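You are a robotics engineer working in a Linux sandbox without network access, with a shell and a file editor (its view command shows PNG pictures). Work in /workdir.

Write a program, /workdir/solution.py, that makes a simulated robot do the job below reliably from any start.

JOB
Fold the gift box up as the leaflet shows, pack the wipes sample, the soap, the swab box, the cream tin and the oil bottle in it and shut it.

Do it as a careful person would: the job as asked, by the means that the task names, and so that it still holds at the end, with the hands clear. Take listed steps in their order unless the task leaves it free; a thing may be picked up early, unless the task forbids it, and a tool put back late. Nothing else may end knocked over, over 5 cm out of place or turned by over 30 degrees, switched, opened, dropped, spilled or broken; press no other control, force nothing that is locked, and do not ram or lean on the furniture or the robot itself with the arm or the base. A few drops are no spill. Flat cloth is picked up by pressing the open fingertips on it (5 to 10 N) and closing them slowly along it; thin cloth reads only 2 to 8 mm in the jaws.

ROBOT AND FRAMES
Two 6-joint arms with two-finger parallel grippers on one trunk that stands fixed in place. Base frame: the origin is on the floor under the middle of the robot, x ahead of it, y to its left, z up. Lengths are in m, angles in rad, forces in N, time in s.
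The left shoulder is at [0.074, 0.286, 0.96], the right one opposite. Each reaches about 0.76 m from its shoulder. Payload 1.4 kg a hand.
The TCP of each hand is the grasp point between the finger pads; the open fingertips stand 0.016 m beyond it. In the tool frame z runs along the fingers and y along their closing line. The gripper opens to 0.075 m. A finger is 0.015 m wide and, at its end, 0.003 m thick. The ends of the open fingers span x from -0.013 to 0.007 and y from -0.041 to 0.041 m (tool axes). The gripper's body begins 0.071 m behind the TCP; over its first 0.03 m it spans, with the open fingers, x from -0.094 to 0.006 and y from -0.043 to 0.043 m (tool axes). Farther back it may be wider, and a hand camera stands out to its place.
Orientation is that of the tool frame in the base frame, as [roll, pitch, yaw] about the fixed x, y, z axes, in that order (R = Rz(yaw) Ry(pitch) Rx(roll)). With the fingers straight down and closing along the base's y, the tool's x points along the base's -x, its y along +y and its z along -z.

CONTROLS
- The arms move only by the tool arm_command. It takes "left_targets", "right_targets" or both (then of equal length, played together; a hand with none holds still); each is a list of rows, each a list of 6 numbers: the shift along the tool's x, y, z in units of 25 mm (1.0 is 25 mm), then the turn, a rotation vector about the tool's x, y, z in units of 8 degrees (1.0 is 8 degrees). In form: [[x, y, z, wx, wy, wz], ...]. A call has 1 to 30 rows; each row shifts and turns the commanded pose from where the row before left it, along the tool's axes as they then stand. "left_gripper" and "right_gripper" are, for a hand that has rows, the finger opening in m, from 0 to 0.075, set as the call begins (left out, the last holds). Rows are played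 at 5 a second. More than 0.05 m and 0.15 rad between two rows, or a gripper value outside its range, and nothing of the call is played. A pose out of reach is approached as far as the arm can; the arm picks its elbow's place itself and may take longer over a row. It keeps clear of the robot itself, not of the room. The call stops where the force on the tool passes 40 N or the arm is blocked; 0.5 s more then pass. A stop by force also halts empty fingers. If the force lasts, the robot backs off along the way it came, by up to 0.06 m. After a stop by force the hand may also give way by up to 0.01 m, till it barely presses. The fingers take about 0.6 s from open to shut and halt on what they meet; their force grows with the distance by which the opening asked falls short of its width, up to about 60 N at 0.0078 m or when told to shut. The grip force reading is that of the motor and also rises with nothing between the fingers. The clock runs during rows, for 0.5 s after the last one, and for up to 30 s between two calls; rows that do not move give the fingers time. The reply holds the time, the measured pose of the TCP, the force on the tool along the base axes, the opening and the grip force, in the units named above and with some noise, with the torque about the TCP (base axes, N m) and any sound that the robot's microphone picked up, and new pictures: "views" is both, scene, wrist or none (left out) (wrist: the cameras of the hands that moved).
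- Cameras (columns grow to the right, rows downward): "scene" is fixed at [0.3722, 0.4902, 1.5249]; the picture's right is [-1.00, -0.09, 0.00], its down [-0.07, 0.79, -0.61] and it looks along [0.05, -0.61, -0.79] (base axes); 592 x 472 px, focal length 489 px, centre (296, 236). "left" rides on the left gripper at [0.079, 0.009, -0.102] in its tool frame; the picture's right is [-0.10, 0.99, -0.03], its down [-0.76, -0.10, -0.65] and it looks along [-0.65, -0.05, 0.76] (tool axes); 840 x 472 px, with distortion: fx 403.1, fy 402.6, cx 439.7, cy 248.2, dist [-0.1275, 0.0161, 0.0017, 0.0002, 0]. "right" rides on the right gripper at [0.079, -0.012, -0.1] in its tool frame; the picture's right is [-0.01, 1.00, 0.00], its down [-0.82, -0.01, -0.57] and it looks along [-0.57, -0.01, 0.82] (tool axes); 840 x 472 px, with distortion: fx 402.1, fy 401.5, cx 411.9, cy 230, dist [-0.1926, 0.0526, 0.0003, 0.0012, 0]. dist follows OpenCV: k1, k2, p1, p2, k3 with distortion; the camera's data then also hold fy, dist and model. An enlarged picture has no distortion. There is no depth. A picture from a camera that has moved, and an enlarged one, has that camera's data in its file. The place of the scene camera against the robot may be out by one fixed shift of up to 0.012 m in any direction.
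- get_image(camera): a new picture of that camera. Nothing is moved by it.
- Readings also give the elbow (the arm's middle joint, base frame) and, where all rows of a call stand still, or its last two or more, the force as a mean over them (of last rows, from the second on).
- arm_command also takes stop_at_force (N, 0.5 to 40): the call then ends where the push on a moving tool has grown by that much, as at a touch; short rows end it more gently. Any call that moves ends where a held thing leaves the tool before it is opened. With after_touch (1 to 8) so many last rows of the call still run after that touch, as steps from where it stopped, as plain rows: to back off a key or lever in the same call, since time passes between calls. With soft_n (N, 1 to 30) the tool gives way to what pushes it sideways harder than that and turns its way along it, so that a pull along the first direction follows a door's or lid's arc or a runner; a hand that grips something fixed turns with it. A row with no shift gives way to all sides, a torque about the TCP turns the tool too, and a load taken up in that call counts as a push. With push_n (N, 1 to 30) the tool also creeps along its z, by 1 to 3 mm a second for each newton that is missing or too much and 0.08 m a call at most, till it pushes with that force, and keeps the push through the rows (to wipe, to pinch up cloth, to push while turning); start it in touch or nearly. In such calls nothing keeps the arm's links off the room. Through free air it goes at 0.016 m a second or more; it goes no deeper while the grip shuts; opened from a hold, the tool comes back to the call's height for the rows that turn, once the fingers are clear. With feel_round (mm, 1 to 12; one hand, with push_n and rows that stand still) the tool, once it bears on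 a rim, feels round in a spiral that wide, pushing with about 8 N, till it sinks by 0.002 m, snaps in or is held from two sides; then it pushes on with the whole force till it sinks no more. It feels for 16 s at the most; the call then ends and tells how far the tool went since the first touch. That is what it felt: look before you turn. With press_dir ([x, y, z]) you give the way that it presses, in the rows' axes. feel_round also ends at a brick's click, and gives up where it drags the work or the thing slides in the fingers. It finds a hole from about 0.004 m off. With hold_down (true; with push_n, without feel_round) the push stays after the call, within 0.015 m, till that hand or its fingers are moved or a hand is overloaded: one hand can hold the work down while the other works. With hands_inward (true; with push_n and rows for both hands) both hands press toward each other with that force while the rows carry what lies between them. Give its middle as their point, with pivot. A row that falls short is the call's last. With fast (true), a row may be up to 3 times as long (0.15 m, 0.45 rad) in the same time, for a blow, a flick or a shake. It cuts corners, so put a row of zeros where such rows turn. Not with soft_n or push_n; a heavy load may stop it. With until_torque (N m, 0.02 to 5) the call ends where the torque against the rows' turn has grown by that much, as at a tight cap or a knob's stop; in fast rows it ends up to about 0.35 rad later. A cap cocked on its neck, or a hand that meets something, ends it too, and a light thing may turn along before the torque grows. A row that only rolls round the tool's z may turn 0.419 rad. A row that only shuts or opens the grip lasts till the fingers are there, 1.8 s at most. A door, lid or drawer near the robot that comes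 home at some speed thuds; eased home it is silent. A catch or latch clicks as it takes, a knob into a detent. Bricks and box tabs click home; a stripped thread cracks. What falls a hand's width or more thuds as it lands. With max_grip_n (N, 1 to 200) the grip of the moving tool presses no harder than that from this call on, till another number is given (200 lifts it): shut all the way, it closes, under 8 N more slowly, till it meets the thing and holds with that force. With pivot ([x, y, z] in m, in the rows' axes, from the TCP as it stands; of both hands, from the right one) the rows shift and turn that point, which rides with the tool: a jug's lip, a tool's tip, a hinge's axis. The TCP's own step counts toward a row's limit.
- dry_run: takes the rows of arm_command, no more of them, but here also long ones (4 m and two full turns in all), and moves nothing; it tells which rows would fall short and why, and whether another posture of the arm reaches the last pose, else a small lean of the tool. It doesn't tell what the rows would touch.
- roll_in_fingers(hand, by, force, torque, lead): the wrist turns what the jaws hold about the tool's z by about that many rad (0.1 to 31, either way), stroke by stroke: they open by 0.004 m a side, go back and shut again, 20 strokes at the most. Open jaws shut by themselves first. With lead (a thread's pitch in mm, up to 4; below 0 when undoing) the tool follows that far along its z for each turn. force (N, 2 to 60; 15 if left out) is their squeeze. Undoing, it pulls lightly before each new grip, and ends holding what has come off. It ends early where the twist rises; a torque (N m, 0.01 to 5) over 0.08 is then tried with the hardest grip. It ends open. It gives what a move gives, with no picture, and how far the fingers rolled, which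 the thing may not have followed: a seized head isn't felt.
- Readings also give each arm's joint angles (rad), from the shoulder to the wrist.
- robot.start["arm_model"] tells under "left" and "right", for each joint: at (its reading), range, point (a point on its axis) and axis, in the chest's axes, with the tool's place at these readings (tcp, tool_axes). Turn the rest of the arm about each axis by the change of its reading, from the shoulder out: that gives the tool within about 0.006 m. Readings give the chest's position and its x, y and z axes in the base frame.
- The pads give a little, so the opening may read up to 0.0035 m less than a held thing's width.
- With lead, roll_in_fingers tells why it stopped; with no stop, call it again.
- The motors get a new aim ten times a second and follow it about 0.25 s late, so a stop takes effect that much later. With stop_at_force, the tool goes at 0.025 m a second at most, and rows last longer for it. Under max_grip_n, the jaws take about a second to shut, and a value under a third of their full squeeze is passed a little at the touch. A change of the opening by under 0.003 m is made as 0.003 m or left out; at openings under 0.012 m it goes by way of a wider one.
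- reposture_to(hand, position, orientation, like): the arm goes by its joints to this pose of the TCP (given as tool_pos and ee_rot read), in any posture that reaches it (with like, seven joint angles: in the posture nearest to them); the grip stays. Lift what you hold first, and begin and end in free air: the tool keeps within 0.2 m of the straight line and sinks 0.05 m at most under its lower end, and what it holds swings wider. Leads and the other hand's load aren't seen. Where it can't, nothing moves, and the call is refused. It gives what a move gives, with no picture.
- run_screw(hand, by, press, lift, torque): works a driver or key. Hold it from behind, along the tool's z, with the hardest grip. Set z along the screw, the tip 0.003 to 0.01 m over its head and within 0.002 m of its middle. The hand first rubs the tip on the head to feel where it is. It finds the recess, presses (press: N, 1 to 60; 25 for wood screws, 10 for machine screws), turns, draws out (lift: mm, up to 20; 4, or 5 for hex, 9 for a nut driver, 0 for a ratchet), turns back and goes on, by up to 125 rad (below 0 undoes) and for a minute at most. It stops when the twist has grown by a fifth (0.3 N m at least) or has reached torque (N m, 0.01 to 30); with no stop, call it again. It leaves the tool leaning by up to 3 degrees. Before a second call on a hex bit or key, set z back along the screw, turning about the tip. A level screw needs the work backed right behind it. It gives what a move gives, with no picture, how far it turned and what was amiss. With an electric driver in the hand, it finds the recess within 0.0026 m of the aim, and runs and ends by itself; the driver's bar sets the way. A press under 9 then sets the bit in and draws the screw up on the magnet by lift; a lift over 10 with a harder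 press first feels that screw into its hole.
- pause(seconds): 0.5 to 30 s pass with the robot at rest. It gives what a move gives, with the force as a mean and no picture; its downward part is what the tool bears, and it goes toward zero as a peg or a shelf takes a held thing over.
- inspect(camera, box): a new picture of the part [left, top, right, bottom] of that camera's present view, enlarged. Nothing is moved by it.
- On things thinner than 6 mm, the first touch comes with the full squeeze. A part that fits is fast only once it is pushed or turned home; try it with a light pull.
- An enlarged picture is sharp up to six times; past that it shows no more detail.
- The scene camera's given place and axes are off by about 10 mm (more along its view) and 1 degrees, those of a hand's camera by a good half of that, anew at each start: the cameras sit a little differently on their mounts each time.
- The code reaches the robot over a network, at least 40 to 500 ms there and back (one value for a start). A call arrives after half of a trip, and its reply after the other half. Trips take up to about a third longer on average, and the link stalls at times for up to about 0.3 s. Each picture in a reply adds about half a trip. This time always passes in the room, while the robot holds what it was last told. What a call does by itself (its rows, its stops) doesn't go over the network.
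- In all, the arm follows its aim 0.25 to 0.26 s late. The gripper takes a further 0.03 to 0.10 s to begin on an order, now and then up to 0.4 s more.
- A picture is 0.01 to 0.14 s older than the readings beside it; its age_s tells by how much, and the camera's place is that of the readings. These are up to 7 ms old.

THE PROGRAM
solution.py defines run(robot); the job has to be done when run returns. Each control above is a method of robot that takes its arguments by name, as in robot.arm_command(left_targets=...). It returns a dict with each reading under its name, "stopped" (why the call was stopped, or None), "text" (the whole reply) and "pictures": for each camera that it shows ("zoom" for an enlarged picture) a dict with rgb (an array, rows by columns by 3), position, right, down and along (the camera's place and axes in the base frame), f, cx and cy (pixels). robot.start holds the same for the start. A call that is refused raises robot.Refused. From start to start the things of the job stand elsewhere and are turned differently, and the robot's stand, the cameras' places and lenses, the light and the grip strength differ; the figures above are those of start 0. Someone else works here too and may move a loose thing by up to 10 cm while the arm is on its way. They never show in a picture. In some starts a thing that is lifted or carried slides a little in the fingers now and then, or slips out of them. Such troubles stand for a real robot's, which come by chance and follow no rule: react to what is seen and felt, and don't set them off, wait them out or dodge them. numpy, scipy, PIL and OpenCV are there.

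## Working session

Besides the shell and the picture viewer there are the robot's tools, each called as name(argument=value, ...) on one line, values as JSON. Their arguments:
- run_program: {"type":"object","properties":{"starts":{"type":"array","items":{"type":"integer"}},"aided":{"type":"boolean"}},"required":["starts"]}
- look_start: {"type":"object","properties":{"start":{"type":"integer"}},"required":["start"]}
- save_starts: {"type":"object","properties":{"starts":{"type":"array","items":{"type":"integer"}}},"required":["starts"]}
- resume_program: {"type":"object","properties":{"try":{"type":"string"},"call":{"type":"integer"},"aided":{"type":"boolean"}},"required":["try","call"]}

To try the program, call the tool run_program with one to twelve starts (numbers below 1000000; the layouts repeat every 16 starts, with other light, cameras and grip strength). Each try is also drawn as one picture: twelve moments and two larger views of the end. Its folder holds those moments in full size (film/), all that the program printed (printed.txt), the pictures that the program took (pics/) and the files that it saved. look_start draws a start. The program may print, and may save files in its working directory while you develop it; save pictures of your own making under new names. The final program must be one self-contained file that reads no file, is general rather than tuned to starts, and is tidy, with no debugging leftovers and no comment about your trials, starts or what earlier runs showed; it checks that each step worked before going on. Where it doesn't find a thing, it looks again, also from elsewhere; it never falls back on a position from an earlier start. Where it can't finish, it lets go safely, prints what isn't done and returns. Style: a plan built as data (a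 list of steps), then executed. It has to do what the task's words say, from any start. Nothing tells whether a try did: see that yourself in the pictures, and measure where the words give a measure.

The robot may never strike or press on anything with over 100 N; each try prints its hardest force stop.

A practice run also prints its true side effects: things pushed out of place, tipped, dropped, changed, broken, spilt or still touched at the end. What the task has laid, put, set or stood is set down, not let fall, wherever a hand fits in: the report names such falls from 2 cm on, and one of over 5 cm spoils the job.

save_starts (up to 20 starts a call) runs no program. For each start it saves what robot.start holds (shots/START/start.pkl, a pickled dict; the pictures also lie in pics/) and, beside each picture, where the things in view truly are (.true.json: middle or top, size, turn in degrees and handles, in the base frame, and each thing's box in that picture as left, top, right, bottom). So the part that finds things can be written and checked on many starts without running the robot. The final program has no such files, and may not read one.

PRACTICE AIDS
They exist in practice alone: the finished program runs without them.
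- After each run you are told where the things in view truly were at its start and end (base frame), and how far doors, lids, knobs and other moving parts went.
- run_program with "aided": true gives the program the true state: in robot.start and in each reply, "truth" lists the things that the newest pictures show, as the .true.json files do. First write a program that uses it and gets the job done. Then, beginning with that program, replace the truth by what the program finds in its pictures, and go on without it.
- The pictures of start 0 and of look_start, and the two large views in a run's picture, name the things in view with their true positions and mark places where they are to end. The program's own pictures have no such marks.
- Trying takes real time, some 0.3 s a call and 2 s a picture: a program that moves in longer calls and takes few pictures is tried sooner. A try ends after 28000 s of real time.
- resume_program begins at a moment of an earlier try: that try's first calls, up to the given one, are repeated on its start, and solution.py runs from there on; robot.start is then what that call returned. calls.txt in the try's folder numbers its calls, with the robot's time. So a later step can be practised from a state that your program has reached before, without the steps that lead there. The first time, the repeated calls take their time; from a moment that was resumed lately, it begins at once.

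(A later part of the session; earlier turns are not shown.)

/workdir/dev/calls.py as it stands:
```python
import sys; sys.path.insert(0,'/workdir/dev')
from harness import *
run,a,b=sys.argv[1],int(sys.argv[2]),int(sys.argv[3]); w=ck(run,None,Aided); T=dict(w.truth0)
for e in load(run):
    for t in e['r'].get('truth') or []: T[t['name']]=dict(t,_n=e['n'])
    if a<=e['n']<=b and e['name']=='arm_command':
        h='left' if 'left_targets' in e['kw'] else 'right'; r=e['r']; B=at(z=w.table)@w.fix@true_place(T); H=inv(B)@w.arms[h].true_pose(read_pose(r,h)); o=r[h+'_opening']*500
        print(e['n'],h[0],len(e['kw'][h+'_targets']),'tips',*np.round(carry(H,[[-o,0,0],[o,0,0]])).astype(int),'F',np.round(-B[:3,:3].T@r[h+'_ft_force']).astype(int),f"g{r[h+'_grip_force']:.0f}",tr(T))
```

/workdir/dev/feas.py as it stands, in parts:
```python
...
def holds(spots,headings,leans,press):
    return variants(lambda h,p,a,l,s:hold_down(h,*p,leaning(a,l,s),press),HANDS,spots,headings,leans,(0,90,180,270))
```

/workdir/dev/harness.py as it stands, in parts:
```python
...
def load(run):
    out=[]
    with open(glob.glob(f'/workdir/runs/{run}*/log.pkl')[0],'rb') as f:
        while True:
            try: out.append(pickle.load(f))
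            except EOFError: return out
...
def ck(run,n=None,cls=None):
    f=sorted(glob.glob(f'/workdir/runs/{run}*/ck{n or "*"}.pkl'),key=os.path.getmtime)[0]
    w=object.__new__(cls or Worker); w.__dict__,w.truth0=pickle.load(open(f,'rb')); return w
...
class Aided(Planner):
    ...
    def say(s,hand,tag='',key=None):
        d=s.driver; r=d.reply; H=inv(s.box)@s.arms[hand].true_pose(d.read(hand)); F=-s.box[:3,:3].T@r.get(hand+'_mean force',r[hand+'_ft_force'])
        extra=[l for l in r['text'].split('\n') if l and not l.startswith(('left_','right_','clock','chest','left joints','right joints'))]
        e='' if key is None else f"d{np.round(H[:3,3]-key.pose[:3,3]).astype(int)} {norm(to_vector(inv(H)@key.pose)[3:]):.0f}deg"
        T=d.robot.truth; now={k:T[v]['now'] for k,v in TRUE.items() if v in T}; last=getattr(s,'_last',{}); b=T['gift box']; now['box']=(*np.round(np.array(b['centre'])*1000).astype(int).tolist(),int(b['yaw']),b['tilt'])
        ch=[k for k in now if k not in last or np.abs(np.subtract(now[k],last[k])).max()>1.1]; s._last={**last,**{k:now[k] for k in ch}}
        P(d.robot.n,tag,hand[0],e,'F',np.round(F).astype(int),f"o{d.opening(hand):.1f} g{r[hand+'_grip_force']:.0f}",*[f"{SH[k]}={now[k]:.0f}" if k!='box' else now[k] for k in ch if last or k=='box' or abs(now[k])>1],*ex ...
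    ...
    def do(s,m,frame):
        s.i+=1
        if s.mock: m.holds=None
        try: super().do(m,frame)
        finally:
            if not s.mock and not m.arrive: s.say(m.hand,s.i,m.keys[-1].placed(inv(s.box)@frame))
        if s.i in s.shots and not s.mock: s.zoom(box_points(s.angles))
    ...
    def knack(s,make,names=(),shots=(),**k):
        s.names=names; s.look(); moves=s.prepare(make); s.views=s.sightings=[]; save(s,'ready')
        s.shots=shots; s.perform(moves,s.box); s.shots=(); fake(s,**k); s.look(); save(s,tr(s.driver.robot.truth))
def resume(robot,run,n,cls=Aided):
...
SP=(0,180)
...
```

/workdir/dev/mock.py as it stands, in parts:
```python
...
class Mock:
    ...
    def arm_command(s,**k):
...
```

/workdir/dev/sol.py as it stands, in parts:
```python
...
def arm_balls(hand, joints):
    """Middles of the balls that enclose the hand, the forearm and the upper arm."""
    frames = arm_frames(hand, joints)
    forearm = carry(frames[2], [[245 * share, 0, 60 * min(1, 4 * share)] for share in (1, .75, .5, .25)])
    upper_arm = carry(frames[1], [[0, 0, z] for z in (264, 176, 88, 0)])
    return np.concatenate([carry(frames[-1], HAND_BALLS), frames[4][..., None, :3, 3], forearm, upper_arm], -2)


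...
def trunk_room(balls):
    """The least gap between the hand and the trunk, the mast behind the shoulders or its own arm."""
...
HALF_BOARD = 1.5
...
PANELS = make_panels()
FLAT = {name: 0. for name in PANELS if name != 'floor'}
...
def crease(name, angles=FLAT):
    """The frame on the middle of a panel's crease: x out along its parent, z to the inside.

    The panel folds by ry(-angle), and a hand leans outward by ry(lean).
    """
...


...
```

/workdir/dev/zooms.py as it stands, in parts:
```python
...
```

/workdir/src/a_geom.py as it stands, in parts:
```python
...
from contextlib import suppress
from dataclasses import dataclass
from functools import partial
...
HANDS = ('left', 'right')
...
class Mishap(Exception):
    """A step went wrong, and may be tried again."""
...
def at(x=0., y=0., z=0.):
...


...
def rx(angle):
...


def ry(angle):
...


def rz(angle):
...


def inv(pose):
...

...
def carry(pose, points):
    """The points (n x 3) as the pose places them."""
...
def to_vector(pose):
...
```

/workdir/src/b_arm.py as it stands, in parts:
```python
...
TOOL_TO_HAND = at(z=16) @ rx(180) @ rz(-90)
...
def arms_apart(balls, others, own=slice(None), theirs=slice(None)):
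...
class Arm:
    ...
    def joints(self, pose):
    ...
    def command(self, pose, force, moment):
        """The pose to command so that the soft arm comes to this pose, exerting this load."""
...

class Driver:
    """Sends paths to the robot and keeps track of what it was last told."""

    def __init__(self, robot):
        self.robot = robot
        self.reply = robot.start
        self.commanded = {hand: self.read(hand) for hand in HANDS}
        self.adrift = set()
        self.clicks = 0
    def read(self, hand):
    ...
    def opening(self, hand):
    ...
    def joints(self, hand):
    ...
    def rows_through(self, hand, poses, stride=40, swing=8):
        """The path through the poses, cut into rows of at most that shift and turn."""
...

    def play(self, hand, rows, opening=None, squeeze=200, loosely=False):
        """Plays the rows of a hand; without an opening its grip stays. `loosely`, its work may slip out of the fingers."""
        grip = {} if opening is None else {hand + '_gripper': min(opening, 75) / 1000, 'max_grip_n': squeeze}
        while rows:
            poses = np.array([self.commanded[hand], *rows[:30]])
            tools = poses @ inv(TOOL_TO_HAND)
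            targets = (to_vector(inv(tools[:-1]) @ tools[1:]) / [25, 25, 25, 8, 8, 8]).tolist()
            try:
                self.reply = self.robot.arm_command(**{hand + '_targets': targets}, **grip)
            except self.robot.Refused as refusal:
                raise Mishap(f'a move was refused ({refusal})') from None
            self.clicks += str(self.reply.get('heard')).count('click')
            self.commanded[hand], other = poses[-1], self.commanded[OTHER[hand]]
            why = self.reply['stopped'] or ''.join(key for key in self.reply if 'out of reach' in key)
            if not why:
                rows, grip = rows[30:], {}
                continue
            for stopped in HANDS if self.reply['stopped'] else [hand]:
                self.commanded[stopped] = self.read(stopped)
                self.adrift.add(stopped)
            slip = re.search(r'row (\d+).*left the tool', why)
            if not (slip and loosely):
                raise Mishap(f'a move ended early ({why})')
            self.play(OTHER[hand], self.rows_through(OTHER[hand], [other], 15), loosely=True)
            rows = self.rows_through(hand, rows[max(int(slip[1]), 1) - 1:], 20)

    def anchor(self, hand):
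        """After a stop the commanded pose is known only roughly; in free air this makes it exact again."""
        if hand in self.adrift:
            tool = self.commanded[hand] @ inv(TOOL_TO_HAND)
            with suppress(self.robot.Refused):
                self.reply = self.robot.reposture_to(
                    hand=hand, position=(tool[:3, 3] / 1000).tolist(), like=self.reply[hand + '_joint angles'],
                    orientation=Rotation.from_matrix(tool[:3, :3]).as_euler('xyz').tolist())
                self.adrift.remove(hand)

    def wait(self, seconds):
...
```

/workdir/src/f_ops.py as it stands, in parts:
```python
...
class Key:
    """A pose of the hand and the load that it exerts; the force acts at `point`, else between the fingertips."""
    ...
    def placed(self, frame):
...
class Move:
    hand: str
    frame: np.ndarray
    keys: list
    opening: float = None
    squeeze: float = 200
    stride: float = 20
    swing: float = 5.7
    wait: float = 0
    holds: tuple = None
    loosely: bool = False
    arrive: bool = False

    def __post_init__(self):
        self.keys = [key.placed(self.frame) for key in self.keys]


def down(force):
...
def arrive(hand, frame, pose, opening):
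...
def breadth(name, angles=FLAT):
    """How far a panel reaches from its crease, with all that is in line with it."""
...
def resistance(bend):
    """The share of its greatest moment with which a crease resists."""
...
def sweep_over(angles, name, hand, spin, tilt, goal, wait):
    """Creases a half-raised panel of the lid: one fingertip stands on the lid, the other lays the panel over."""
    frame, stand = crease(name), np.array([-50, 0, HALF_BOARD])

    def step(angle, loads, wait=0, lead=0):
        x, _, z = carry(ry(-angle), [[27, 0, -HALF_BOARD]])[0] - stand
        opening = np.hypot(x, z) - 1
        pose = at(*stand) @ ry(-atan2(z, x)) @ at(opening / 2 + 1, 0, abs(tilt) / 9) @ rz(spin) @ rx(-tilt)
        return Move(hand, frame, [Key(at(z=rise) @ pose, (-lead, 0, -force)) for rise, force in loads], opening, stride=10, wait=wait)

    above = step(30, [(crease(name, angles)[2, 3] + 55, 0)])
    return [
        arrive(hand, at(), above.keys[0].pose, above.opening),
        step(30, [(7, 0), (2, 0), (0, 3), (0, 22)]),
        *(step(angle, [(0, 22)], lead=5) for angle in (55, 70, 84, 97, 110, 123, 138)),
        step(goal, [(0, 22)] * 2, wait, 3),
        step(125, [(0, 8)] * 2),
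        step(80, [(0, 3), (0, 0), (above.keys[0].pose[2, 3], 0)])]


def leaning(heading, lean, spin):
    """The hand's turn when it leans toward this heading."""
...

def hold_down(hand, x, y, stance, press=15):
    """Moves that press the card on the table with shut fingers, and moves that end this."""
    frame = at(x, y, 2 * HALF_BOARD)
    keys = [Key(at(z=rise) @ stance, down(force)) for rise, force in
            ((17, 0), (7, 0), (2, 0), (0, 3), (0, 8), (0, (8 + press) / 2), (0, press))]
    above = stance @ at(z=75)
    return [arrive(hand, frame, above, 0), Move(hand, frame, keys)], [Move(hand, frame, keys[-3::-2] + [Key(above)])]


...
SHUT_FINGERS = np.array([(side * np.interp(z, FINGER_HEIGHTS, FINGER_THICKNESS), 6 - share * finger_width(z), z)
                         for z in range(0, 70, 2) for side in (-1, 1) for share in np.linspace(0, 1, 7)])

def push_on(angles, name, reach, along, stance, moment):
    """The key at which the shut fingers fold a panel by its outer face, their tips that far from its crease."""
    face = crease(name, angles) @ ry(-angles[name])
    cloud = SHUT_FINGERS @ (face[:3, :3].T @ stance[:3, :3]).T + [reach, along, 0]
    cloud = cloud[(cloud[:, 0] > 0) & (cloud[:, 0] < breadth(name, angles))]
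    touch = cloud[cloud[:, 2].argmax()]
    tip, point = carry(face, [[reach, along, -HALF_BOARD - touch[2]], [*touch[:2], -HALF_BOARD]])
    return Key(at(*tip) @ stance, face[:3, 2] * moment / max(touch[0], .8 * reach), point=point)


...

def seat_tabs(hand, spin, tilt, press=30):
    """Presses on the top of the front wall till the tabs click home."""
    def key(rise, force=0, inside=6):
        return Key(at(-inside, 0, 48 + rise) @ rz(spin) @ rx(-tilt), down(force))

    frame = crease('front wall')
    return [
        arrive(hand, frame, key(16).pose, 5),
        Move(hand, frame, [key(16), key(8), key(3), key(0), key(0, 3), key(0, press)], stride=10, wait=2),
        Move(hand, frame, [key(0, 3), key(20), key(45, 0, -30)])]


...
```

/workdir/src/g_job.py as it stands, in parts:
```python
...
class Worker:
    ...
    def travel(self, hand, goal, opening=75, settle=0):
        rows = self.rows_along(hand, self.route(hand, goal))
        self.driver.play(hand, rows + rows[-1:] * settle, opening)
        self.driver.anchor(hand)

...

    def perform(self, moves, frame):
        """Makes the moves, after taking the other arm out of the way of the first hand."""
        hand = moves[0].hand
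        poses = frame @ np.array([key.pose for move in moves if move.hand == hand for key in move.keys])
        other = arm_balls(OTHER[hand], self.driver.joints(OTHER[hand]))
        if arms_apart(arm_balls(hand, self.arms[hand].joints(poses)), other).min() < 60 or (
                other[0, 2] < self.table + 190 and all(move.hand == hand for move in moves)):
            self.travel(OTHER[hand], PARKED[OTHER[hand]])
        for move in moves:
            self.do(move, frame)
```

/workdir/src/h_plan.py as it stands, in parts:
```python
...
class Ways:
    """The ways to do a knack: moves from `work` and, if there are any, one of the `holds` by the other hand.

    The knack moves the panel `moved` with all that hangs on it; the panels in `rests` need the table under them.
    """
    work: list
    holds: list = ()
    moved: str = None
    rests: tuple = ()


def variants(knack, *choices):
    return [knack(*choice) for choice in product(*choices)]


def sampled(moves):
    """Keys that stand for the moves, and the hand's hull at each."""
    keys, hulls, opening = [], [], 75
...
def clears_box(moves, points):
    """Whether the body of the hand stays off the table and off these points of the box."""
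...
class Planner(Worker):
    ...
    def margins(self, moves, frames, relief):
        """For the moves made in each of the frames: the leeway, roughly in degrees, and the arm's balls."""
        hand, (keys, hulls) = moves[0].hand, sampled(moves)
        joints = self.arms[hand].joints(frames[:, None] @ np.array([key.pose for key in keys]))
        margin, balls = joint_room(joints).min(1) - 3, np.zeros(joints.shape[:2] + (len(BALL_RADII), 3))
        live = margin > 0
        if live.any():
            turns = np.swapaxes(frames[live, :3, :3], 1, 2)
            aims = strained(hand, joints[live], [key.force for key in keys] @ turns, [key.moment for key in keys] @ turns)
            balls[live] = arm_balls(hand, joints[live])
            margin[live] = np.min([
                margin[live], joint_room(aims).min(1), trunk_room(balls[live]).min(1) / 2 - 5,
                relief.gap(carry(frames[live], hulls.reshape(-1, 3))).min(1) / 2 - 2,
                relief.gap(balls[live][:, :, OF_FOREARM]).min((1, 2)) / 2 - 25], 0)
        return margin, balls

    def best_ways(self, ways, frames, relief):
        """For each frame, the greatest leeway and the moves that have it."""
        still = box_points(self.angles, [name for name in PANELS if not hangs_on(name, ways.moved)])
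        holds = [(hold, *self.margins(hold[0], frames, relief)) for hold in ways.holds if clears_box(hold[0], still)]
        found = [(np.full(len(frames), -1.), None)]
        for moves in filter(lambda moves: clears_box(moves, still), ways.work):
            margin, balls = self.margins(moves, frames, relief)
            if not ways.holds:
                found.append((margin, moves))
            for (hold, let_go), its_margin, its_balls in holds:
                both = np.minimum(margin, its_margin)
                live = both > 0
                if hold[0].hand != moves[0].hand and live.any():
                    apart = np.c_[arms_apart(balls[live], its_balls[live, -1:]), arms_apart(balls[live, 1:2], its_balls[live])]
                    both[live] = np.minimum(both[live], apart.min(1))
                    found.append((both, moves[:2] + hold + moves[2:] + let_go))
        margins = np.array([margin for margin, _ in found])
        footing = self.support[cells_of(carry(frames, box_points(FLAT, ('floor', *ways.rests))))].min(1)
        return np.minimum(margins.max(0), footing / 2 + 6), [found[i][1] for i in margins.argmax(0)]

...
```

```bash
cd /workdir
python - <<'P'
import re
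s=open('src/b_arm.py').read()
a=s.index('    def play('); b=s.index('    def anchor')
s=s[:a]+'''    def play(self, paths, loosely=False, **grip):
        """Plays the rows of one hand or of both. `loosely`, what the fingers hold may slip out of them."""
        count = max(map(len, paths.values()))
        paths = {hand: [rows[i * len(rows) // count] for i in range(count)] for hand, rows in paths.items()}
        targets = {}
        for hand, rows in paths.items():
            tools = np.array([self.commanded[hand], *rows[:30]]) @ inv(TOOL_TO_HAND)
            targets[hand + '_targets'] = (to_vector(inv(tools[:-1]) @ tools[1:]) / [25, 25, 25, 8, 8, 8]).tolist()
        try:
            self.reply = self.robot.arm_command(**targets, **grip)
        except self.robot.Refused as refusal:
            raise Mishap(f'a move was refused ({refusal})') from None
        self.clicks += str(self.reply.get('heard')).count('click')
        self.commanded.update({hand: rows[:30][-1] for hand, rows in paths.items()})
        why = self.reply['stopped'] or ''.join(key for key in self.reply if 'out of reach' in key)
        if why:
            meant = dict(self.commanded)
            for hand in HANDS if self.reply['stopped'] else paths:
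                self.commanded[hand] = self.read(hand)
                self.adrift.add(hand)
            slip = re.search(r'row (\\d+).*left the tool', why)
            if not (slip and loosely):
                raise Mishap(f'a move ended early ({why})')
            left = {hand: paths.get(hand, [])[max(int(slip[1]), 1) - 1:] or [meant[hand]] for hand in HANDS}
            self.play({hand: self.rows_through(hand, rows, 20) for hand, rows in left.items()}, loosely, **grip)
        elif count > 30:
            self.play({hand: rows[30:] for hand, rows in paths.items()}, loosely)

'''+s[b:]
s=s.replace('''class Driver:''','''def grip_of(hand, opening, squeeze=200):
    return {} if opening is None else {hand + '_gripper': min(opening, 75) / 1000, 'max_grip_n': squeeze}


class Driver:''')
open('src/b_arm.py','w').write(s)

s=open('src/g_job.py').read()
s=s.replace("self.driver.play(hand, rows + rows[-1:] * settle, opening)","self.driver.play({hand: rows + rows[-1:] * settle}, **grip_of(hand, opening))")
a=s.index('    def do(')
s=s[:a]+'''    def rows_of(self, move, frame):
        keys = [key.placed(frame) for key in move.keys]
        poses = [self.arms[move.hand].command(key.pose, key.force, key.moment) for key in keys]
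        return self.driver.rows_through(move.hand, poses, move.stride, move.swing)

    def do(self, move, frame):
        if move.arrive:
            self.travel(move.hand, self.arms[move.hand].joints(frame @ move.keys[0].pose), move.opening)
        else:
            paths = {part.hand: self.rows_of(part, frame) for part in (move, move.together) if part}
            self.driver.play(paths, move.loosely, **grip_of(move.hand, move.opening, move.squeeze))
        if move.wait:
            self.driver.wait(move.wait)
        if move.holds and not move.holds[0] < self.driver.opening(move.hand) < move.holds[1]:
            raise Mishap('the fingers do not hold what they should')

'''+s[s.index('    def perform('):]
open('src/g_job.py','w').write(s)

s=open('src/h_plan.py').read()
s=s.replace('''    rests: tuple = ()
''','''    rests: tuple = ()
    turns: str = 'whh'

    def woven(self, work, hold):
        """The moves of both hands in one list; the first `turns` go to the work, the hold or both."""
        work, hold = iter(work), iter(hold)
        first = [replace(next(work), together=next(hold)) if who == 'b' else next(work if who == 'w' else hold) for who in self.turns]
        return [*first, *work, *hold]
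''')
s=s.replace("holds = [(hold, *self.margins(hold[0], frames, relief)) for hold in ways.holds if clears_box(hold[0], still)]","holds = [(hold, *self.margins(hold, frames, relief)) for hold in ways.holds if clears_box(hold, still)]")
s=s.replace("for (hold, let_go), its_margin, its_balls in holds:","for hold, its_margin, its_balls in holds:")
s=s.replace('''                    apart = np.c_[arms_apart(balls[live], its_balls[live, -1:]), arms_apart(balls[live, 1:2], its_balls[live])]
                    both[live] = np.minimum(both[live], apart.min(1))
                    found.append((both, moves[:2] + hold + moves[2:] + let_go))''','''                    for key in range(its_balls.shape[1]):
                        both[live] = np.minimum(both[live], arms_apart(balls[live], its_balls[live, key:key + 1]).min(1))
                        live = both > 0
                    found.append((both, ways.woven(moves, hold)))''')
open('src/h_plan.py','w').write(s)

s=open('src/a_geom.py').read()
s=s.replace("from dataclasses import dataclass","from dataclasses import dataclass, replace")
open('src/a_geom.py','w').write(s)

s=open('src/f_ops.py').read()
s=s.replace('''    arrive: bool = False

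    def __post_init__(self):
        self.keys = [key.placed(self.frame) for key in self.keys]''','''    arrive: bool = False
    together: 'Move' = None

    def __post_init__(self):
        self.keys, self.frame = [key.placed(self.frame) for key in self.keys], at()''')
s=s.replace('''    """Moves that press the card on the table with shut fingers, and moves that end this."""
    frame = at(x, y, 2 * HALF_BOARD)
''','''    """Presses on a spot of the box with shut fingers; the last move ends this."""
    frame = at(*spot)
''').replace("def hold_down(hand, x, y, stance, press=15):","def hold_down(hand, spot, stance, press=16):")
s=s.replace("return [arrive(hand, frame, above, 0), Move(hand, frame, keys)], [Move(hand, frame, keys[-3::-2] + [Key(above)])]","return [arrive(hand, frame, above, 0), Move(hand, frame, keys), Move(hand, frame, keys[-3::-2] + [Key(above)])]")
s=s.replace("(0, 3), (0, 22)]","(0, 3), (0, 18)]").replace("[(0, 22)], lead=5)","[(0, 18)], lead=4)").replace("[(0, 22)] * 2, wait, 3)","[(0, 18)] * 2, wait, 2)")
a=s.index('def push_on('); b=s.index('def seat_tabs')
s=s[:a]+'''def push_on(angles, name, reach, stance, moment):
    """The key at which the shut fingers fold a panel by its outer face, their tips that far from its crease."""
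    face = crease(name, angles) @ ry(-angles[name])
    cloud = SHUT_FINGERS @ (face[:3, :3].T @ stance[:3, :3]).T + [reach, 0, 0]
    cloud = cloud[(cloud[:, 0] > 0) & (cloud[:, 0] < breadth(name, angles))]
    touch = cloud[cloud[:, 2].argmax()]
    tip, point = carry(face, [[reach, 0, -HALF_BOARD - touch[2]], [*touch[:2], -HALF_BOARD]])
    pose = at(*tip) @ stance @ at(z=max(0, 5 - tip[2]) / stance[2, 2])
    return Key(pose, face[:3, 2] * moment / max(touch[0], .8 * reach), point=point)


def push_up(angles, name, hand, spin, veer, goal, reach, moment, wait):
    """Gets shut fingers under a wall and pushes it up, while the floor is held down."""
    heading = PANELS[name].heading + veer

    def key(angle, share):
        return push_on({**angles, name: angle}, name, reach, leaning(heading, 45, spin), moment * share * resistance(angle - angles[name]))

    keys = [key(angle, 1) for angle in np.linspace(np.clip(angles[name] - 8, 8, 60), goal, 20)]
    entry = at(*rz(heading)[:3, 0] * 55) @ keys[0].pose
    back = [key(goal * (1 - .6 * ease), max(0, 1 - 1.3 * ease)) for ease in (.2, .4, .6, .8, 1)]
    return [
        arrive(hand, at(), at(z=60) @ entry, 0),
        Move(hand, at(), [Key(at(z=6) @ entry), *keys], wait=wait),
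        Move(hand, at(), back + [Key(at(*crease(name)[:2, 0] * out, rise) @ back[-1].pose) for out, rise in ((15, 0), (50, 40))])]


def shut_lid(angles, hand, spin, tilt):
    """One finger pushes the lid over; the other gets behind the back wall and backs the box while the flap is tucked."""
    def key(wall, lid, moment=0, lean=45, backing=0, rise=0):
        face = crease('lid', {**FLAT, 'back wall': wall}) @ ry(-lid)
        tip = carry(face, [[66, 0, -HALF_BOARD - rise]])[0]
        return Key(at(*tip) @ leaning(90, lean, 0) @ at(38.5) @ rz(spin) @ rx(-tilt), face[:3, 2] * moment / 66 - [0, backing, 0], point=tip)

    start, backing = angles['back wall'], flap_moment(angles, FLAP_TUCKED) / 27
    entry = key(start - 14, angles['lid'])
    move = partial(Move, hand, at(), stride=8)
    return [
        arrive(hand, at(), at(0, 70, 50) @ entry.pose, 75),
        move([entry] + [key(start + (90 - start) * share, angles['lid'] + 6 * share, 110 * share) for share in (0, .33, .67, 1)]
             + [key(90, lid, moment, backing=.7) for lid, moment in ((20, 300), (35, 270), (50, 240)) if lid > angles['lid'] + 10]
             + [key(90, 61, 200, 38)], wait=3),
        move([key(90, 61, 180, 38, backing)]),
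        move([key(90, 71, 220, 33, backing), key(90, 81, 260, 27, backing)], stride=5),
        move([key(90, 83, 300, 26)]),
        move([key(90, 90, 400, 18), key(90, 90, 900, 15)], wait=20),
        move([key(90, 90, 200, 15), key(90, 90, 0, 12, rise=10), key(90, 90, 0, 12, rise=80)], stride=20)]


FLAP_TUCKED = 114


def flap_moment(angles, angle):
    return float(np.clip(4 * (angle - angles['flap']), 0, 200))


def tuck_flap(angles, hand, spin, veer):
    """Steadies the front wall while the lid comes over, then bends the flap and leads it down inside that wall."""
    def key(lid, flap):
        return push_on({**FLAT, 'back wall': 90, 'lid': lid, 'flap': flap}, 'flap', 25, leaning(veer - 90, 25, spin), flap_moment(angles, flap))

    keys = [key(61, flap) for flap in np.linspace(min(angles['flap'], 90) - 20, FLAP_TUCKED, 6)]
    inside = key(80, FLAP_TUCKED)
    return [
        *hold_down(hand, (0, -60, 48), leaning(veer - 90, 40, spin), 13),
        Move(hand, at(), [Key(keys[0].pose @ at(z=30)), keys[0]]),
        Move(hand, at(), keys[1:], stride=8),
        Move(hand, at(), [key(71, FLAP_TUCKED), inside], stride=5),
        Move(hand, at(), [Key(at(0, -14, 2) @ inside.pose), Key(at(0, -60, 70) @ inside.pose)])]


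'''+s[b:]
open('src/f_ops.py','w').write(s)
s=open('dev/feas.py').read()
s=s.replace("hold_down(h,*p,leaning","hold_down(h,(*p,3),leaning")
open('dev/feas.py','w').write(s)
s=open('dev/harness.py').read()
s=s.replace("            if not s.mock and not m.arrive: s.say(m.hand,s.i,m.keys[-1].placed(inv(s.box)@frame))","            for p in (m,m.together):\n                if p and not s.mock and not m.arrive: s.say(p.hand,s.i,p.keys[-1].placed(inv(s.box)@frame))")
open('dev/harness.py','w').write(s)
P
dev/build
cat > solution.py <<'E'
import sys; sys.path.insert(0,'/workdir/dev')
from feas import *
def run(robot):
    w=resume(robot,'063_start11',462)
    B=('back wall','lid','flap','left wing','right wing')
    H=holds([(0,-10)],(-130,-90,-50),[30],16)
    w.knack(lambda A:Ways(variants(partial(push_up,A,'back wall',goal=98,reach=135,moment=330,wait=15),HANDS,(0,90,180,270),(-30,0,30)),H,moved='back wall'),names=B,shots=(3,),bw=50)
    w.knack(lambda A:Ways(variants(partial(shut_lid,A),HANDS,SP,(-15,0,15)),variants(partial(tuck_flap,A),HANDS,(0,90,180,270),(-30,0,30)),moved='back wall',turns='whhwhhbbb'),names=B,shots=(3,5,6,7,8,9),bw=90,lid=90)
E
time python dev/mock.py 11
```

```text
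ok 31 calls 135 s
slide right [344.6  74.5 -51.7] -> [364.6  34.5] -32 2s
ck 468 ready t 17.200000000000003
ck 475 box [339  74 733] -52 fw=89 wt=87 iw=92 bw=16 flap=62 ls=90 lfe=90 lbe=92 lw=99 rs=89 rfe=90 rbe=92 rw=98 t 55.2
slide right [364.6  34.5 -31.7] -> [364.6  34.5] -22 3s
ck 481 ready t 69.8
ck 496 box [339  74 733] -52 fw=89 wt=87 iw=92 bw=16 flap=62 ls=90 lfe=90 lbe=92 lw=99 rs=89 rfe=90 rbe=92 rw=98 t 134.8
real	0m7.215s
user	0m6.326s
sys	0m0.693s
```

```bash
cd /workdir && sed -i 's/Move(hand, frame, keys\[-3::-2\] + \[Key(above)\])/Move(hand, frame, [keys[4], keys[2], Key(above)])/' src/f_ops.py && dev/build && grep -n "keys\[4\]" src/f_ops.py
```

```text
169:    return [arrive(hand, frame, above, 0), Move(hand, frame, keys), Move(hand, frame, [keys[4], keys[2], Key(above)])]
```

resume_program(try="063_start11", call=462, aided=true)

```text
start 11: the program crashed; ended at 1189 s after 39 calls; force stops 0; side effects: gift roll is still touched; picture: runs/064_start11/film.png
truly, at the start (base frame, m): gift box middle [0.465, 0.118, 0.733], turned 4.0 degrees; wipes sample middle [0.37, -0.156, 0.742], turned -147.0 degrees; gift box inside top [0.465, 0.12, 0.734], turned 4.0 degrees; soap middle [0.539, -0.197, 0.741], turned 61.0 degrees; swab box middle [0.269, -0.135, 0.74], turned -178.0 degrees; cream tin middle [0.5, -0.087, 0.74], turned 157.0 degrees; oil bottle middle [0.271, 0.061, 0.74], turned -46.0 degrees; gift box left side middle [0.322, 0.107, 0.733], turned to -0.0 degrees (shut 90.0, open 0.0); gift box left front ear middle [0.329, 0.018, 0.733], turned to -0.0 degrees (shut 90.0, open 0.0); gift box left back ear middle [0.315, 0.193, 0.733], turned to 0.0 degrees (shut 90.0, open 0.0); gift box front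 wall middle [0.472, 0.031, 0.733], turned to -0.1 degrees (shut 90.0, open 0.0); gift box back wall middle [0.459, 0.204, 0.733], turned to -0.0 degrees (shut 90.0, open 0.0); gift box wall top middle [0.474, 0.006, 0.733], turned to 0.0 degrees (shut 90.0, open 0.0); gift box left lid wing middle [0.319, 0.278, 0.733], turned to 0.0 degrees (shut 90.0, open 0.0); gift box inner wall middle [0.476, -0.02, 0.733], turned to 0.0 degrees (shut 90.0, open 0.0); gift box lid middle [0.452, 0.286, 0.733], turned to 0.1 degrees (shut 90.0, open 0.0)
truly, at the end (base frame, m): gift box middle [0.356, 0.036, 0.733], turned -23.0 degrees; wipes sample middle [0.37, -0.156, 0.742], turned -147.0 degrees; gift box inside top [0.357, 0.037, 0.734], turned -23.0 degrees; soap middle [0.539, -0.197, 0.741], turned 61.0 degrees; swab box middle [0.269, -0.135, 0.74], turned -178.0 degrees; cream tin middle [0.5, -0.087, 0.74], turned 157.0 degrees; oil bottle middle [0.444, -0.236, 0.74], turned 0.0 degrees; gift box wall top middle [0.333, -0.019, 0.778], turned to 85.5 degrees (shut 90.0, open 0.0); gift box front wall middle [0.331, -0.023, 0.756], turned to 90.5 degrees (shut 90.0, open 0.0); gift box inner wall middle [0.334, -0.016, 0.756], turned to 93.6 degrees (shut 90.0, open 0.0); gift box lid flap middle [0.423, 0.194, 0.867], turned to 62.4 degrees (shut 90.0, open 0.0); gift box lid middle [0.409, 0.162, 0.808], turned to 0.4 degrees (shut 90.0, open 0.0); gift box left side middle [0.244, 0.083, 0.756], turned to 89.5 degrees (shut 90.0, open 0.0); gift box right side middle [0.468, -0.011, 0.756], turned to 89.1 degrees (shut 90.0, open 0.0); gift box back wall middle [0.387, 0.11, 0.749], turned to 45.5 degrees (shut 90.0, open 0.0); gift box left back ear middle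 [0.29, 0.128, 0.756], turned to 92.3 degrees (shut 90.0, open 0.0)
truly, parts that move: gift box left side turns from 90 (shut) to 0 (open) degrees: -0 at the start, -0 to 89.6 on the way, 89.5 at the end; gift box left front ear turns from 90 (shut) to 0 (open) degrees: -0 at the start, -0 to 89.6 on the way, 89.6 at the end; gift box left back ear turns from 90 (shut) to 0 (open) degrees: 0 at the start, 0 to 92.3 on the way, 92.3 at the end; gift box front wall turns from 90 (shut) to 0 (open) degrees: -0.1 at the start, -0.1 to 90.5 on the way, 90.5 at the end; gift box back wall turns from 90 (shut) to 0 (open) degrees: -0 at the start, -0 to 90.6 on the way, 45.5 at the end; gift box wall top turns from 90 (shut) to 0 (open) degrees: 0 at the start, 0 to 87.3 on the way, 85.5 at the end; gift box left lid wing turns from 90 (shut) to 0 (open) degrees: 0 at the start, 0 to 164.4 on the way, 98.6 at the end; gift box inner wall turns from 90 (shut) to 0 (open) degrees: 0 at the start, 0 to 94.3 on the way, 93.6 at the end
Traceback (most recent call last):
  File "solution.py", line 8, in run
    w.knack(lambda A:Ways(variants(partial(shut_lid,A),HANDS,SP,(-15,0,15)),variants(partial(tuck_flap,A),HANDS,(0,90,180,270),(-30,0,30)),moved='back wall',turns='whhwhhbbb'),names=B,shots=(3,5,6,7,8,9),bw=90,lid=90)
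    ~~~~~~~^^^^^^^^^^^^^^^^^^^^^^^^^^^^^^^^^^^^^^^^^^^^^^^^^^^^^^^^^^^^^^^^^^^^^^^^^^^^^^^^^^^^^^^^^^^^^^^^^^^^^^^^^^^^^^^^^^^^^^^^^^^^^^^^^^^^^^^^^^^^^^^^^^^^^^^^^^^^^^^^^^^^^^^^^^^^^^^^^^^^^^^^^^^^^^^^^^^^^^^^^^^^^^
  File "/workdir/dev/harness.py", line 90, in knack
    s.shots=shots; s.perform(moves,s.box); s.shots=(); fake(s,**k); s.look(); save(s,tr(s.driver.robot.truth))
                   ~~~~~~~~~^^^^^^^^^^^^^
  File "/workdir/dev/harness.py", line 83, in perform
    s.i=-1; super().perform(moves,frame)
            ~~~~~~~~~~~~~~~^^^^^^^^^^^^^
  File "/workdir/dev/sol.py", line 1280, in perform
    self.do(move, frame)
    ~~~~~~~^^^^^^^^^^^^^
  File "/workdir/dev/harness.py", line 77, in do
    try: super().do(m,frame)
         ~~~~~~~~~~^^^^^^^^^
  File "/workdir/dev/sol.py", line 1265, in do
    self.driver.play(paths, move.loosely, **grip_of(move.hand, move.opening, move.squeeze))
    ~~~~~~~~~~~~~~~~^^^^^^^^^^^^^^^^^^^^^^^^^^^^^^^^^^^^^^^^^^^^^^^^^^^^^^^^^^^^^^^^^^^^^^^
  File "/workdir/dev/sol.py", line 270, in play
    raise Mishap(f'a move ended early ({why})')
sol.Mishap: a move ended early (right hand out of reach, approached as far as the arm can)
```

```bash
cd /workdir && dev/o 1
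```

```text
== 064_start11
slide right [344.6 74.5 -51.7] -> [364.6 34.5] -32 2s
468 1 r d[0 1 4] 0deg F [0 0 -1] o29.9 g0 bw=16 flap=62 lw=99 rw=98 (339, 74, 733, -52, 0)
469 2 r d[1 0 1] 0deg F [0 0 0] o9.0 g28 iw=94 (341, 75, 733, -52, 0)
470 3 r d[-1 -2 1] 0deg F [0 0 0] o9.0 g28 (357, 35, 733, -33, 0)
471 4 r d[-1 -1 -3] 0deg F [0 0 1] o29.9 g0
ck 474 ready t 1115.9
477 2 r d[0 -7 0] 1deg F [0 4 -23] o0.0 g43
479 3 l d[-2 0 -3] 0deg F [0 -2 0] o0.0 g42 bw=91 lid=10
481 4 l d[0 -2 0] 1deg F [1 1 0] o0.0 g42 bw=47 lid=1
482 5 r d[0 1 0] 0deg F [0 -2 1] o0.0 g43
ck 485 box [357 35 733] -33 wt=86 bw=47 flap=62 lw=99 rw=98 t 1154.7
slide right [362.9 35.6 -32.] -> [362.9 35.6] -22 3s
491 1 r d[0 0 4] 1deg F [0 0 -1] o29.9 g0
492 2 r d[-1 -1 2] 0deg F [0 0 0] o9.2 g27
493 3 r d[-2 -1 2] 0deg F [0 1 0] o9.2 g27 (356, 36, 733, -23, 0)
494 4 r d[-1 -1 -3] 0deg F [1 0 1] o30.1 g0 bw=46
ck 497 ready t 1173.5
501 2 r d[-2 -4 -2] 0deg F [1 1 -14] o0.0 g44 right hand out of reach, approached as far as the arm can: row 12 (row 12: the arm would meet the robot's body; short by 0.009 m and 0.035 rad)
```

```bash
cd /workdir && ls runs/064*/film | tail -3; cat dev/showmap.py; python - <<'P'
import sys; sys.path.insert(0,'/workdir/dev')
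from harness import *
w=ck('064',497,Aided)
for k,t in w.truth0.items():
    if 'gift box' not in k: print(k,t['centre'],t.get('size'),t.get('yaw'))
e=load('064')[-1]; print(e['r']['left_tool_pos'],e['r']['left_elbow'])
P
```

```text
09_1162s.png
10_1189s.png
11_1189s.png
import sys; sys.path.insert(0,'/workdir/dev')
from harness import *
def draw(w,T=None):
    im=np.zeros(w.fixed.shape+(3,),np.uint8); im[w.support>0]=(90,110,90)
    h=w.fixed; m=h>0; im[m]=cv2.applyColorMap(np.uint8(np.clip(h/TALLEST,0,1)*255),cv2.COLORMAP_JET)[m]
    im[w.blank_cells()>0]=(200,170,230)
    im=cv2.resize(im,None,fx=2,fy=2,interpolation=cv2.INTER_NEAREST)
    for n,t in (T or {}).items():
        if 'gift' not in n and 'centre' in t:
            c=(np.array(t['centre'][:2])*1000-MAP_CORNER)/CELL*2; cv2.circle(im,(int(c[1]),int(c[0])),3,(255,255,255),-1)
    return np.ascontiguousarray(im[::-1,::-1])
if __name__=='__main__':
    ims=[]
    for r in sys.argv[1:]:
        w=ck(r); im=draw(w,w.truth0); cv2.putText(im,r,(5,15),0,.5,(255,255,255)); ims.append(im)
    while len(ims)%2: ims.append(ims[0]*0)
    cv2.imwrite('/tmp/map.png',np.vstack([np.hstack(ims[i:i+2]) for i in range(0,len(ims),2)]))
wipes sample [0.37, -0.156, 0.742] [0.072, 0.052, 0.022] -147.0
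soap [0.539, -0.197, 0.741] [0.06, 0.04, 0.02] 61.0
swab box [0.269, -0.135, 0.74] [0.07, 0.034, 0.018] -178.0
cream tin [0.5, -0.087, 0.74] [0.048, 0.048, 0.018] 157.0
oil bottle [0.444, -0.236, 0.74] [0.076, 0.034, 0.018] 0.0
tub nozzle [0.412, 0.508, 0.744] [0.048, 0.048, 0.026] -115.0
wipes roll [0.527, 0.606, 0.773] [0.038, 0.038, 0.083] -105.0
[0.4553, 0.2829, 0.823] [0.2909, 0.35, 1.1111]
```

View /workdir/runs/064_start11/film.png

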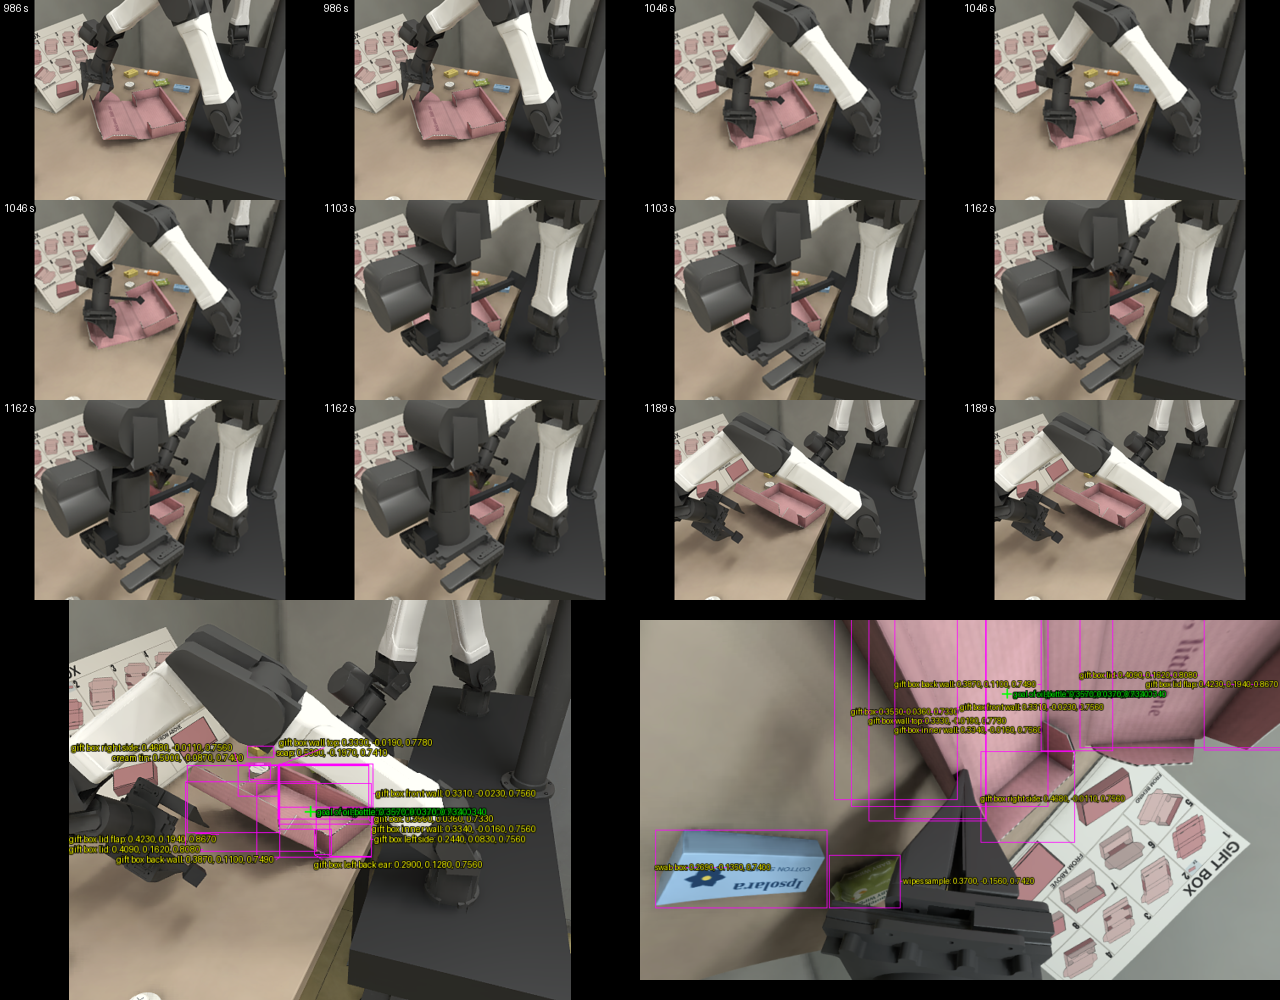

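```bash
cd /workdir && python - <<'P'
s=open('src/h_plan.py').read()
s=s.replace("trunk_room(balls[live]).min(1) / 2 - 5,","trunk_room(balls[live]).min(1) / 2 - 5,\n                trunk_room(arm_balls(hand, aims)).min(1) / 2 - 5,")
open('src/h_plan.py','w').write(s)
s=open('solution.py').read()
s=s.replace("'063_start11',462","'064_start11',485").replace("    w.knack(lambda A:Ways(variants(partial(push_up","    #w.knack(lambda A:Ways(variants(partial(push_up")
open('solution.py','w').write(s)
P
dev/build; python dev/mock.py 11 | cut -c1-80
```

```text
ok 19 calls 79 s
slide right [362.9  35.6 -32. ] -> [362.9  35.6] -22 3s
ck 491 ready t 14.400000000000004
ck 506 box [357  35 733] -33 fw=89 wt=86 iw=93 bw=47 flap=62 ls=90 lfe=90 lbe=92
```

resume_program(try="064_start11", call=485, aided=true)

```text
start 11: the program ran to its end; ended at 1239 s after 36 calls; force stops 0; side effects: gift lid is still touched; picture: runs/065_start11/film.png
truly, at the start (base frame, m): gift box middle [0.465, 0.118, 0.733], turned 4.0 degrees; wipes sample middle [0.37, -0.156, 0.742], turned -147.0 degrees; gift box inside top [0.465, 0.12, 0.734], turned 4.0 degrees; soap middle [0.539, -0.197, 0.741], turned 61.0 degrees; swab box middle [0.269, -0.135, 0.74], turned -178.0 degrees; cream tin middle [0.5, -0.087, 0.74], turned 157.0 degrees; oil bottle middle [0.271, 0.061, 0.74], turned -46.0 degrees; gift box left side middle [0.322, 0.107, 0.733], turned to -0.0 degrees (shut 90.0, open 0.0); gift box left front ear middle [0.329, 0.018, 0.733], turned to -0.0 degrees (shut 90.0, open 0.0); gift box left back ear middle [0.315, 0.193, 0.733], turned to 0.0 degrees (shut 90.0, open 0.0); gift box front wall middle [0.472, 0.031, 0.733], turned to -0.1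 degrees (shut 90.0, open 0.0); gift box back wall middle [0.459, 0.204, 0.733], turned to -0.0 degrees (shut 90.0, open 0.0); gift box wall top middle [0.474, 0.006, 0.733], turned to 0.0 degrees (shut 90.0, open 0.0); gift box left lid wing middle [0.319, 0.278, 0.733], turned to 0.0 degrees (shut 90.0, open 0.0); gift box inner wall middle [0.476, -0.02, 0.733], turned to 0.0 degrees (shut 90.0, open 0.0); gift box lid middle [0.452, 0.286, 0.733], turned to 0.1 degrees (shut 90.0, open 0.0)
truly, at the end (base frame, m): gift box middle [0.35, -0.03, 0.733], turned 2.0 degrees; wipes sample middle [0.37, -0.156, 0.742], turned -147.0 degrees; gift box inside top [0.35, -0.028, 0.734], turned 2.0 degrees; soap middle [0.539, -0.197, 0.741], turned 61.0 degrees; swab box middle [0.269, -0.135, 0.74], turned -178.0 degrees; cream tin middle [0.5, -0.087, 0.74], turned 157.0 degrees; oil bottle middle [0.444, -0.236, 0.74], turned 0.0 degrees; gift box lid middle [0.348, 0.039, 0.826], turned to 53.2 degrees (shut 90.0, open 0.0); gift box lid flap middle [0.349, 0.001, 0.885], turned to 59.4 degrees (shut 90.0, open 0.0); gift box wall top middle [0.352, -0.091, 0.778], turned to 85.5 degrees (shut 90.0, open 0.0); gift box inner wall middle [0.352, -0.087, 0.756], turned to 93.5 degrees (shut 90.0, open 0.0); gift box front wall middle [0.352, -0.094, 0.756], turned to 89.4 degrees (shut 90.0, open 0.0); gift box back wall middle [0.348, 0.046, 0.752], turned to 56.7 degrees (shut 90.0, open 0.0); gift box right lid wing middle [0.464, 0.025, 0.823], turned to 97.9 degrees (shut 90.0, open 0.0); gift box left lid wing middle [0.234, 0.019, 0.823], turned to 98.6 degrees (shut 90.0, open 0.0); gift box left side middle [0.229, -0.033, 0.756], turned to 89.5 degrees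 (shut 90.0, open 0.0)
truly, parts that move: gift box left side turns from 90 (shut) to 0 (open) degrees: -0 at the start, -0 to 89.5 on the way, 89.5 at the end; gift box left front ear turns from 90 (shut) to 0 (open) degrees: -0 at the start, -0 to 89.6 on the way, 89.6 at the end; gift box left back ear turns from 90 (shut) to 0 (open) degrees: 0 at the start, 0 to 97.7 on the way, 97.3 at the end; gift box front wall turns from 90 (shut) to 0 (open) degrees: -0.1 at the start, -0.1 to 90.5 on the way, 89.4 at the end; gift box back wall turns from 90 (shut) to 0 (open) degrees: -0 at the start, -0 to 90.9 on the way, 56.7 at the end; gift box wall top turns from 90 (shut) to 0 (open) degrees: 0 at the start, 0 to 86.8 on the way, 85.5 at the end; gift box left lid wing turns from 90 (shut) to 0 (open) degrees: 0 at the start, 0 to 98.7 on the way, 98.6 at the end; gift box inner wall turns from 90 (shut) to 0 (open) degrees: 0 at the start, 0 to 94.4 on the way, 93.5 at the end
```

```bash
cd /workdir && dev/o 1
```

```text
== 065_start11
slide right [362.9 35.6 -32.] -> [362.9 35.6] -22 3s
491 1 r d[-1 0 4] 0deg F [1 2 -1] o29.9 g0 wt=86 bw=47 flap=62 lw=99 rw=98 (357, 35, 733, -33, 0)
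492 2 r d[0 0 2] 0deg F [0 0 0] o9.2 g26 iw=94
493 3 r d[-2 -1 2] 0deg F [0 1 0] o9.2 g26 (356, 36, 733, -23, 0)
494 4 r d[-1 -1 -3] 0deg F [-1 -1 1] o30.1 g0
ck 497 ready t 1173.5
501 2 r d[1 -4 -2] 1deg F [-2 1 -14] o0.0 g44
504 3 l d[-4 11 14] 3deg F [5 -11 -11] o74.8 g0 bw=91 lid=36 flap=49 lbe=98 rbe=98 (354, 29, 733, -19, 0)
506 4 r d[-2 -1 -2] 1deg F [1 1 0] o0.0 g44 (351, 9, 733, -11, 0)
507 5 r d[3 -6 4] 1deg F [0 3 -2] o0.0 g43 flap=80
509 6 l d[-1 -15 13] 4deg F [2 -9 -7] o74.6 g0 lid=31 flap=144 rbe=94 (352, -4, 733, -4, 0)
509 6 r d[2 9 9] 2deg F [-1 10 -2] o0.0 g43
511 7 l d[2 -13 19] 6deg F [2 -10 -10] o74.6 g0 lid=52 flap=134 (357, 5, 733, 5, 0)
511 7 r d[15 15 21] 4deg F [-3 9 0] o0.0 g44
513 8 l d[-5 -9 3] 3deg F [0 1 -4] o75.0 g1 lid=72 flap=77 (347, 5, 733, 5, 0)
513 8 r d[1 1 0] 0deg F [-1 0 1] o0.0 g44
516 9 l d[-5 -9 -1] 3deg F [0 0 -15] o75.0 g1 lid=85 flap=37
518 10 l d[-3 -2 -2] 1deg F [-1 0 0] o75.0 g0 bw=57 lid=53 flap=59 (350, -30, 733, 2, 0)
ck 521 box [350 -30 733] 2 wt=86 iw=94 bw=57 lid=53 flap=59 lbe=97 lw=99 rw=98 t 1238.3
```

```bash
cd /workdir && python dev/zooms.py 065 505 508 510 512; python dev/calls.py 065 498 507 | cut -c1-110
```

```text
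498 r 18 tips [  32 -617  252] [  78 -558  252] F [ 1 -1  0] g0 box [356  36 733] -23 fw=89 wt=85 iw=94 bw=46 
499 l 13 tips [ -1 230 109] [ -1 283  56] F [-2 -2  0] g0 box [356  36 733] -23 fw=89 wt=85 iw=94 bw=46 flap=6
500 r 17 tips [  25 -104  108] [  25 -104  108] F [-1 -1  0] g44 box [356  36 733] -23 fw=89 wt=85 iw=94 bw=46
501 r 11 tips [  1 -64  46] [  1 -64  46] F [ -2   1 -14] g44 box [356  36 733] -23 fw=90 wt=85 iw=94 bw=46 fl
502 l 30 tips [ -2  54 108] [ -2 107  55] F [ 1 -2  0] g0 box [356  36 733] -23 fw=90 wt=85 iw=94 bw=91 lid=11
503 l 10 tips [-2 27 95] [-1 84 47] F [  3 -13 -13] g0 box [354  29 733] -19 fw=90 wt=86 iw=94 bw=91 lid=36 fl
506 r 8 tips [  1 -78 103] [  1 -78 103] F [1 0 0] g44 box [351   9 733] -11 fw=89 wt=86 iw=94 bw=91 lid=36 fl
507 r 5 tips [-12 -42 105] [-12 -42 105] F [ 1  3 -2] g43 box [351   9 733] -11 fw=89 wt=86 iw=94 bw=91 lid=36
```

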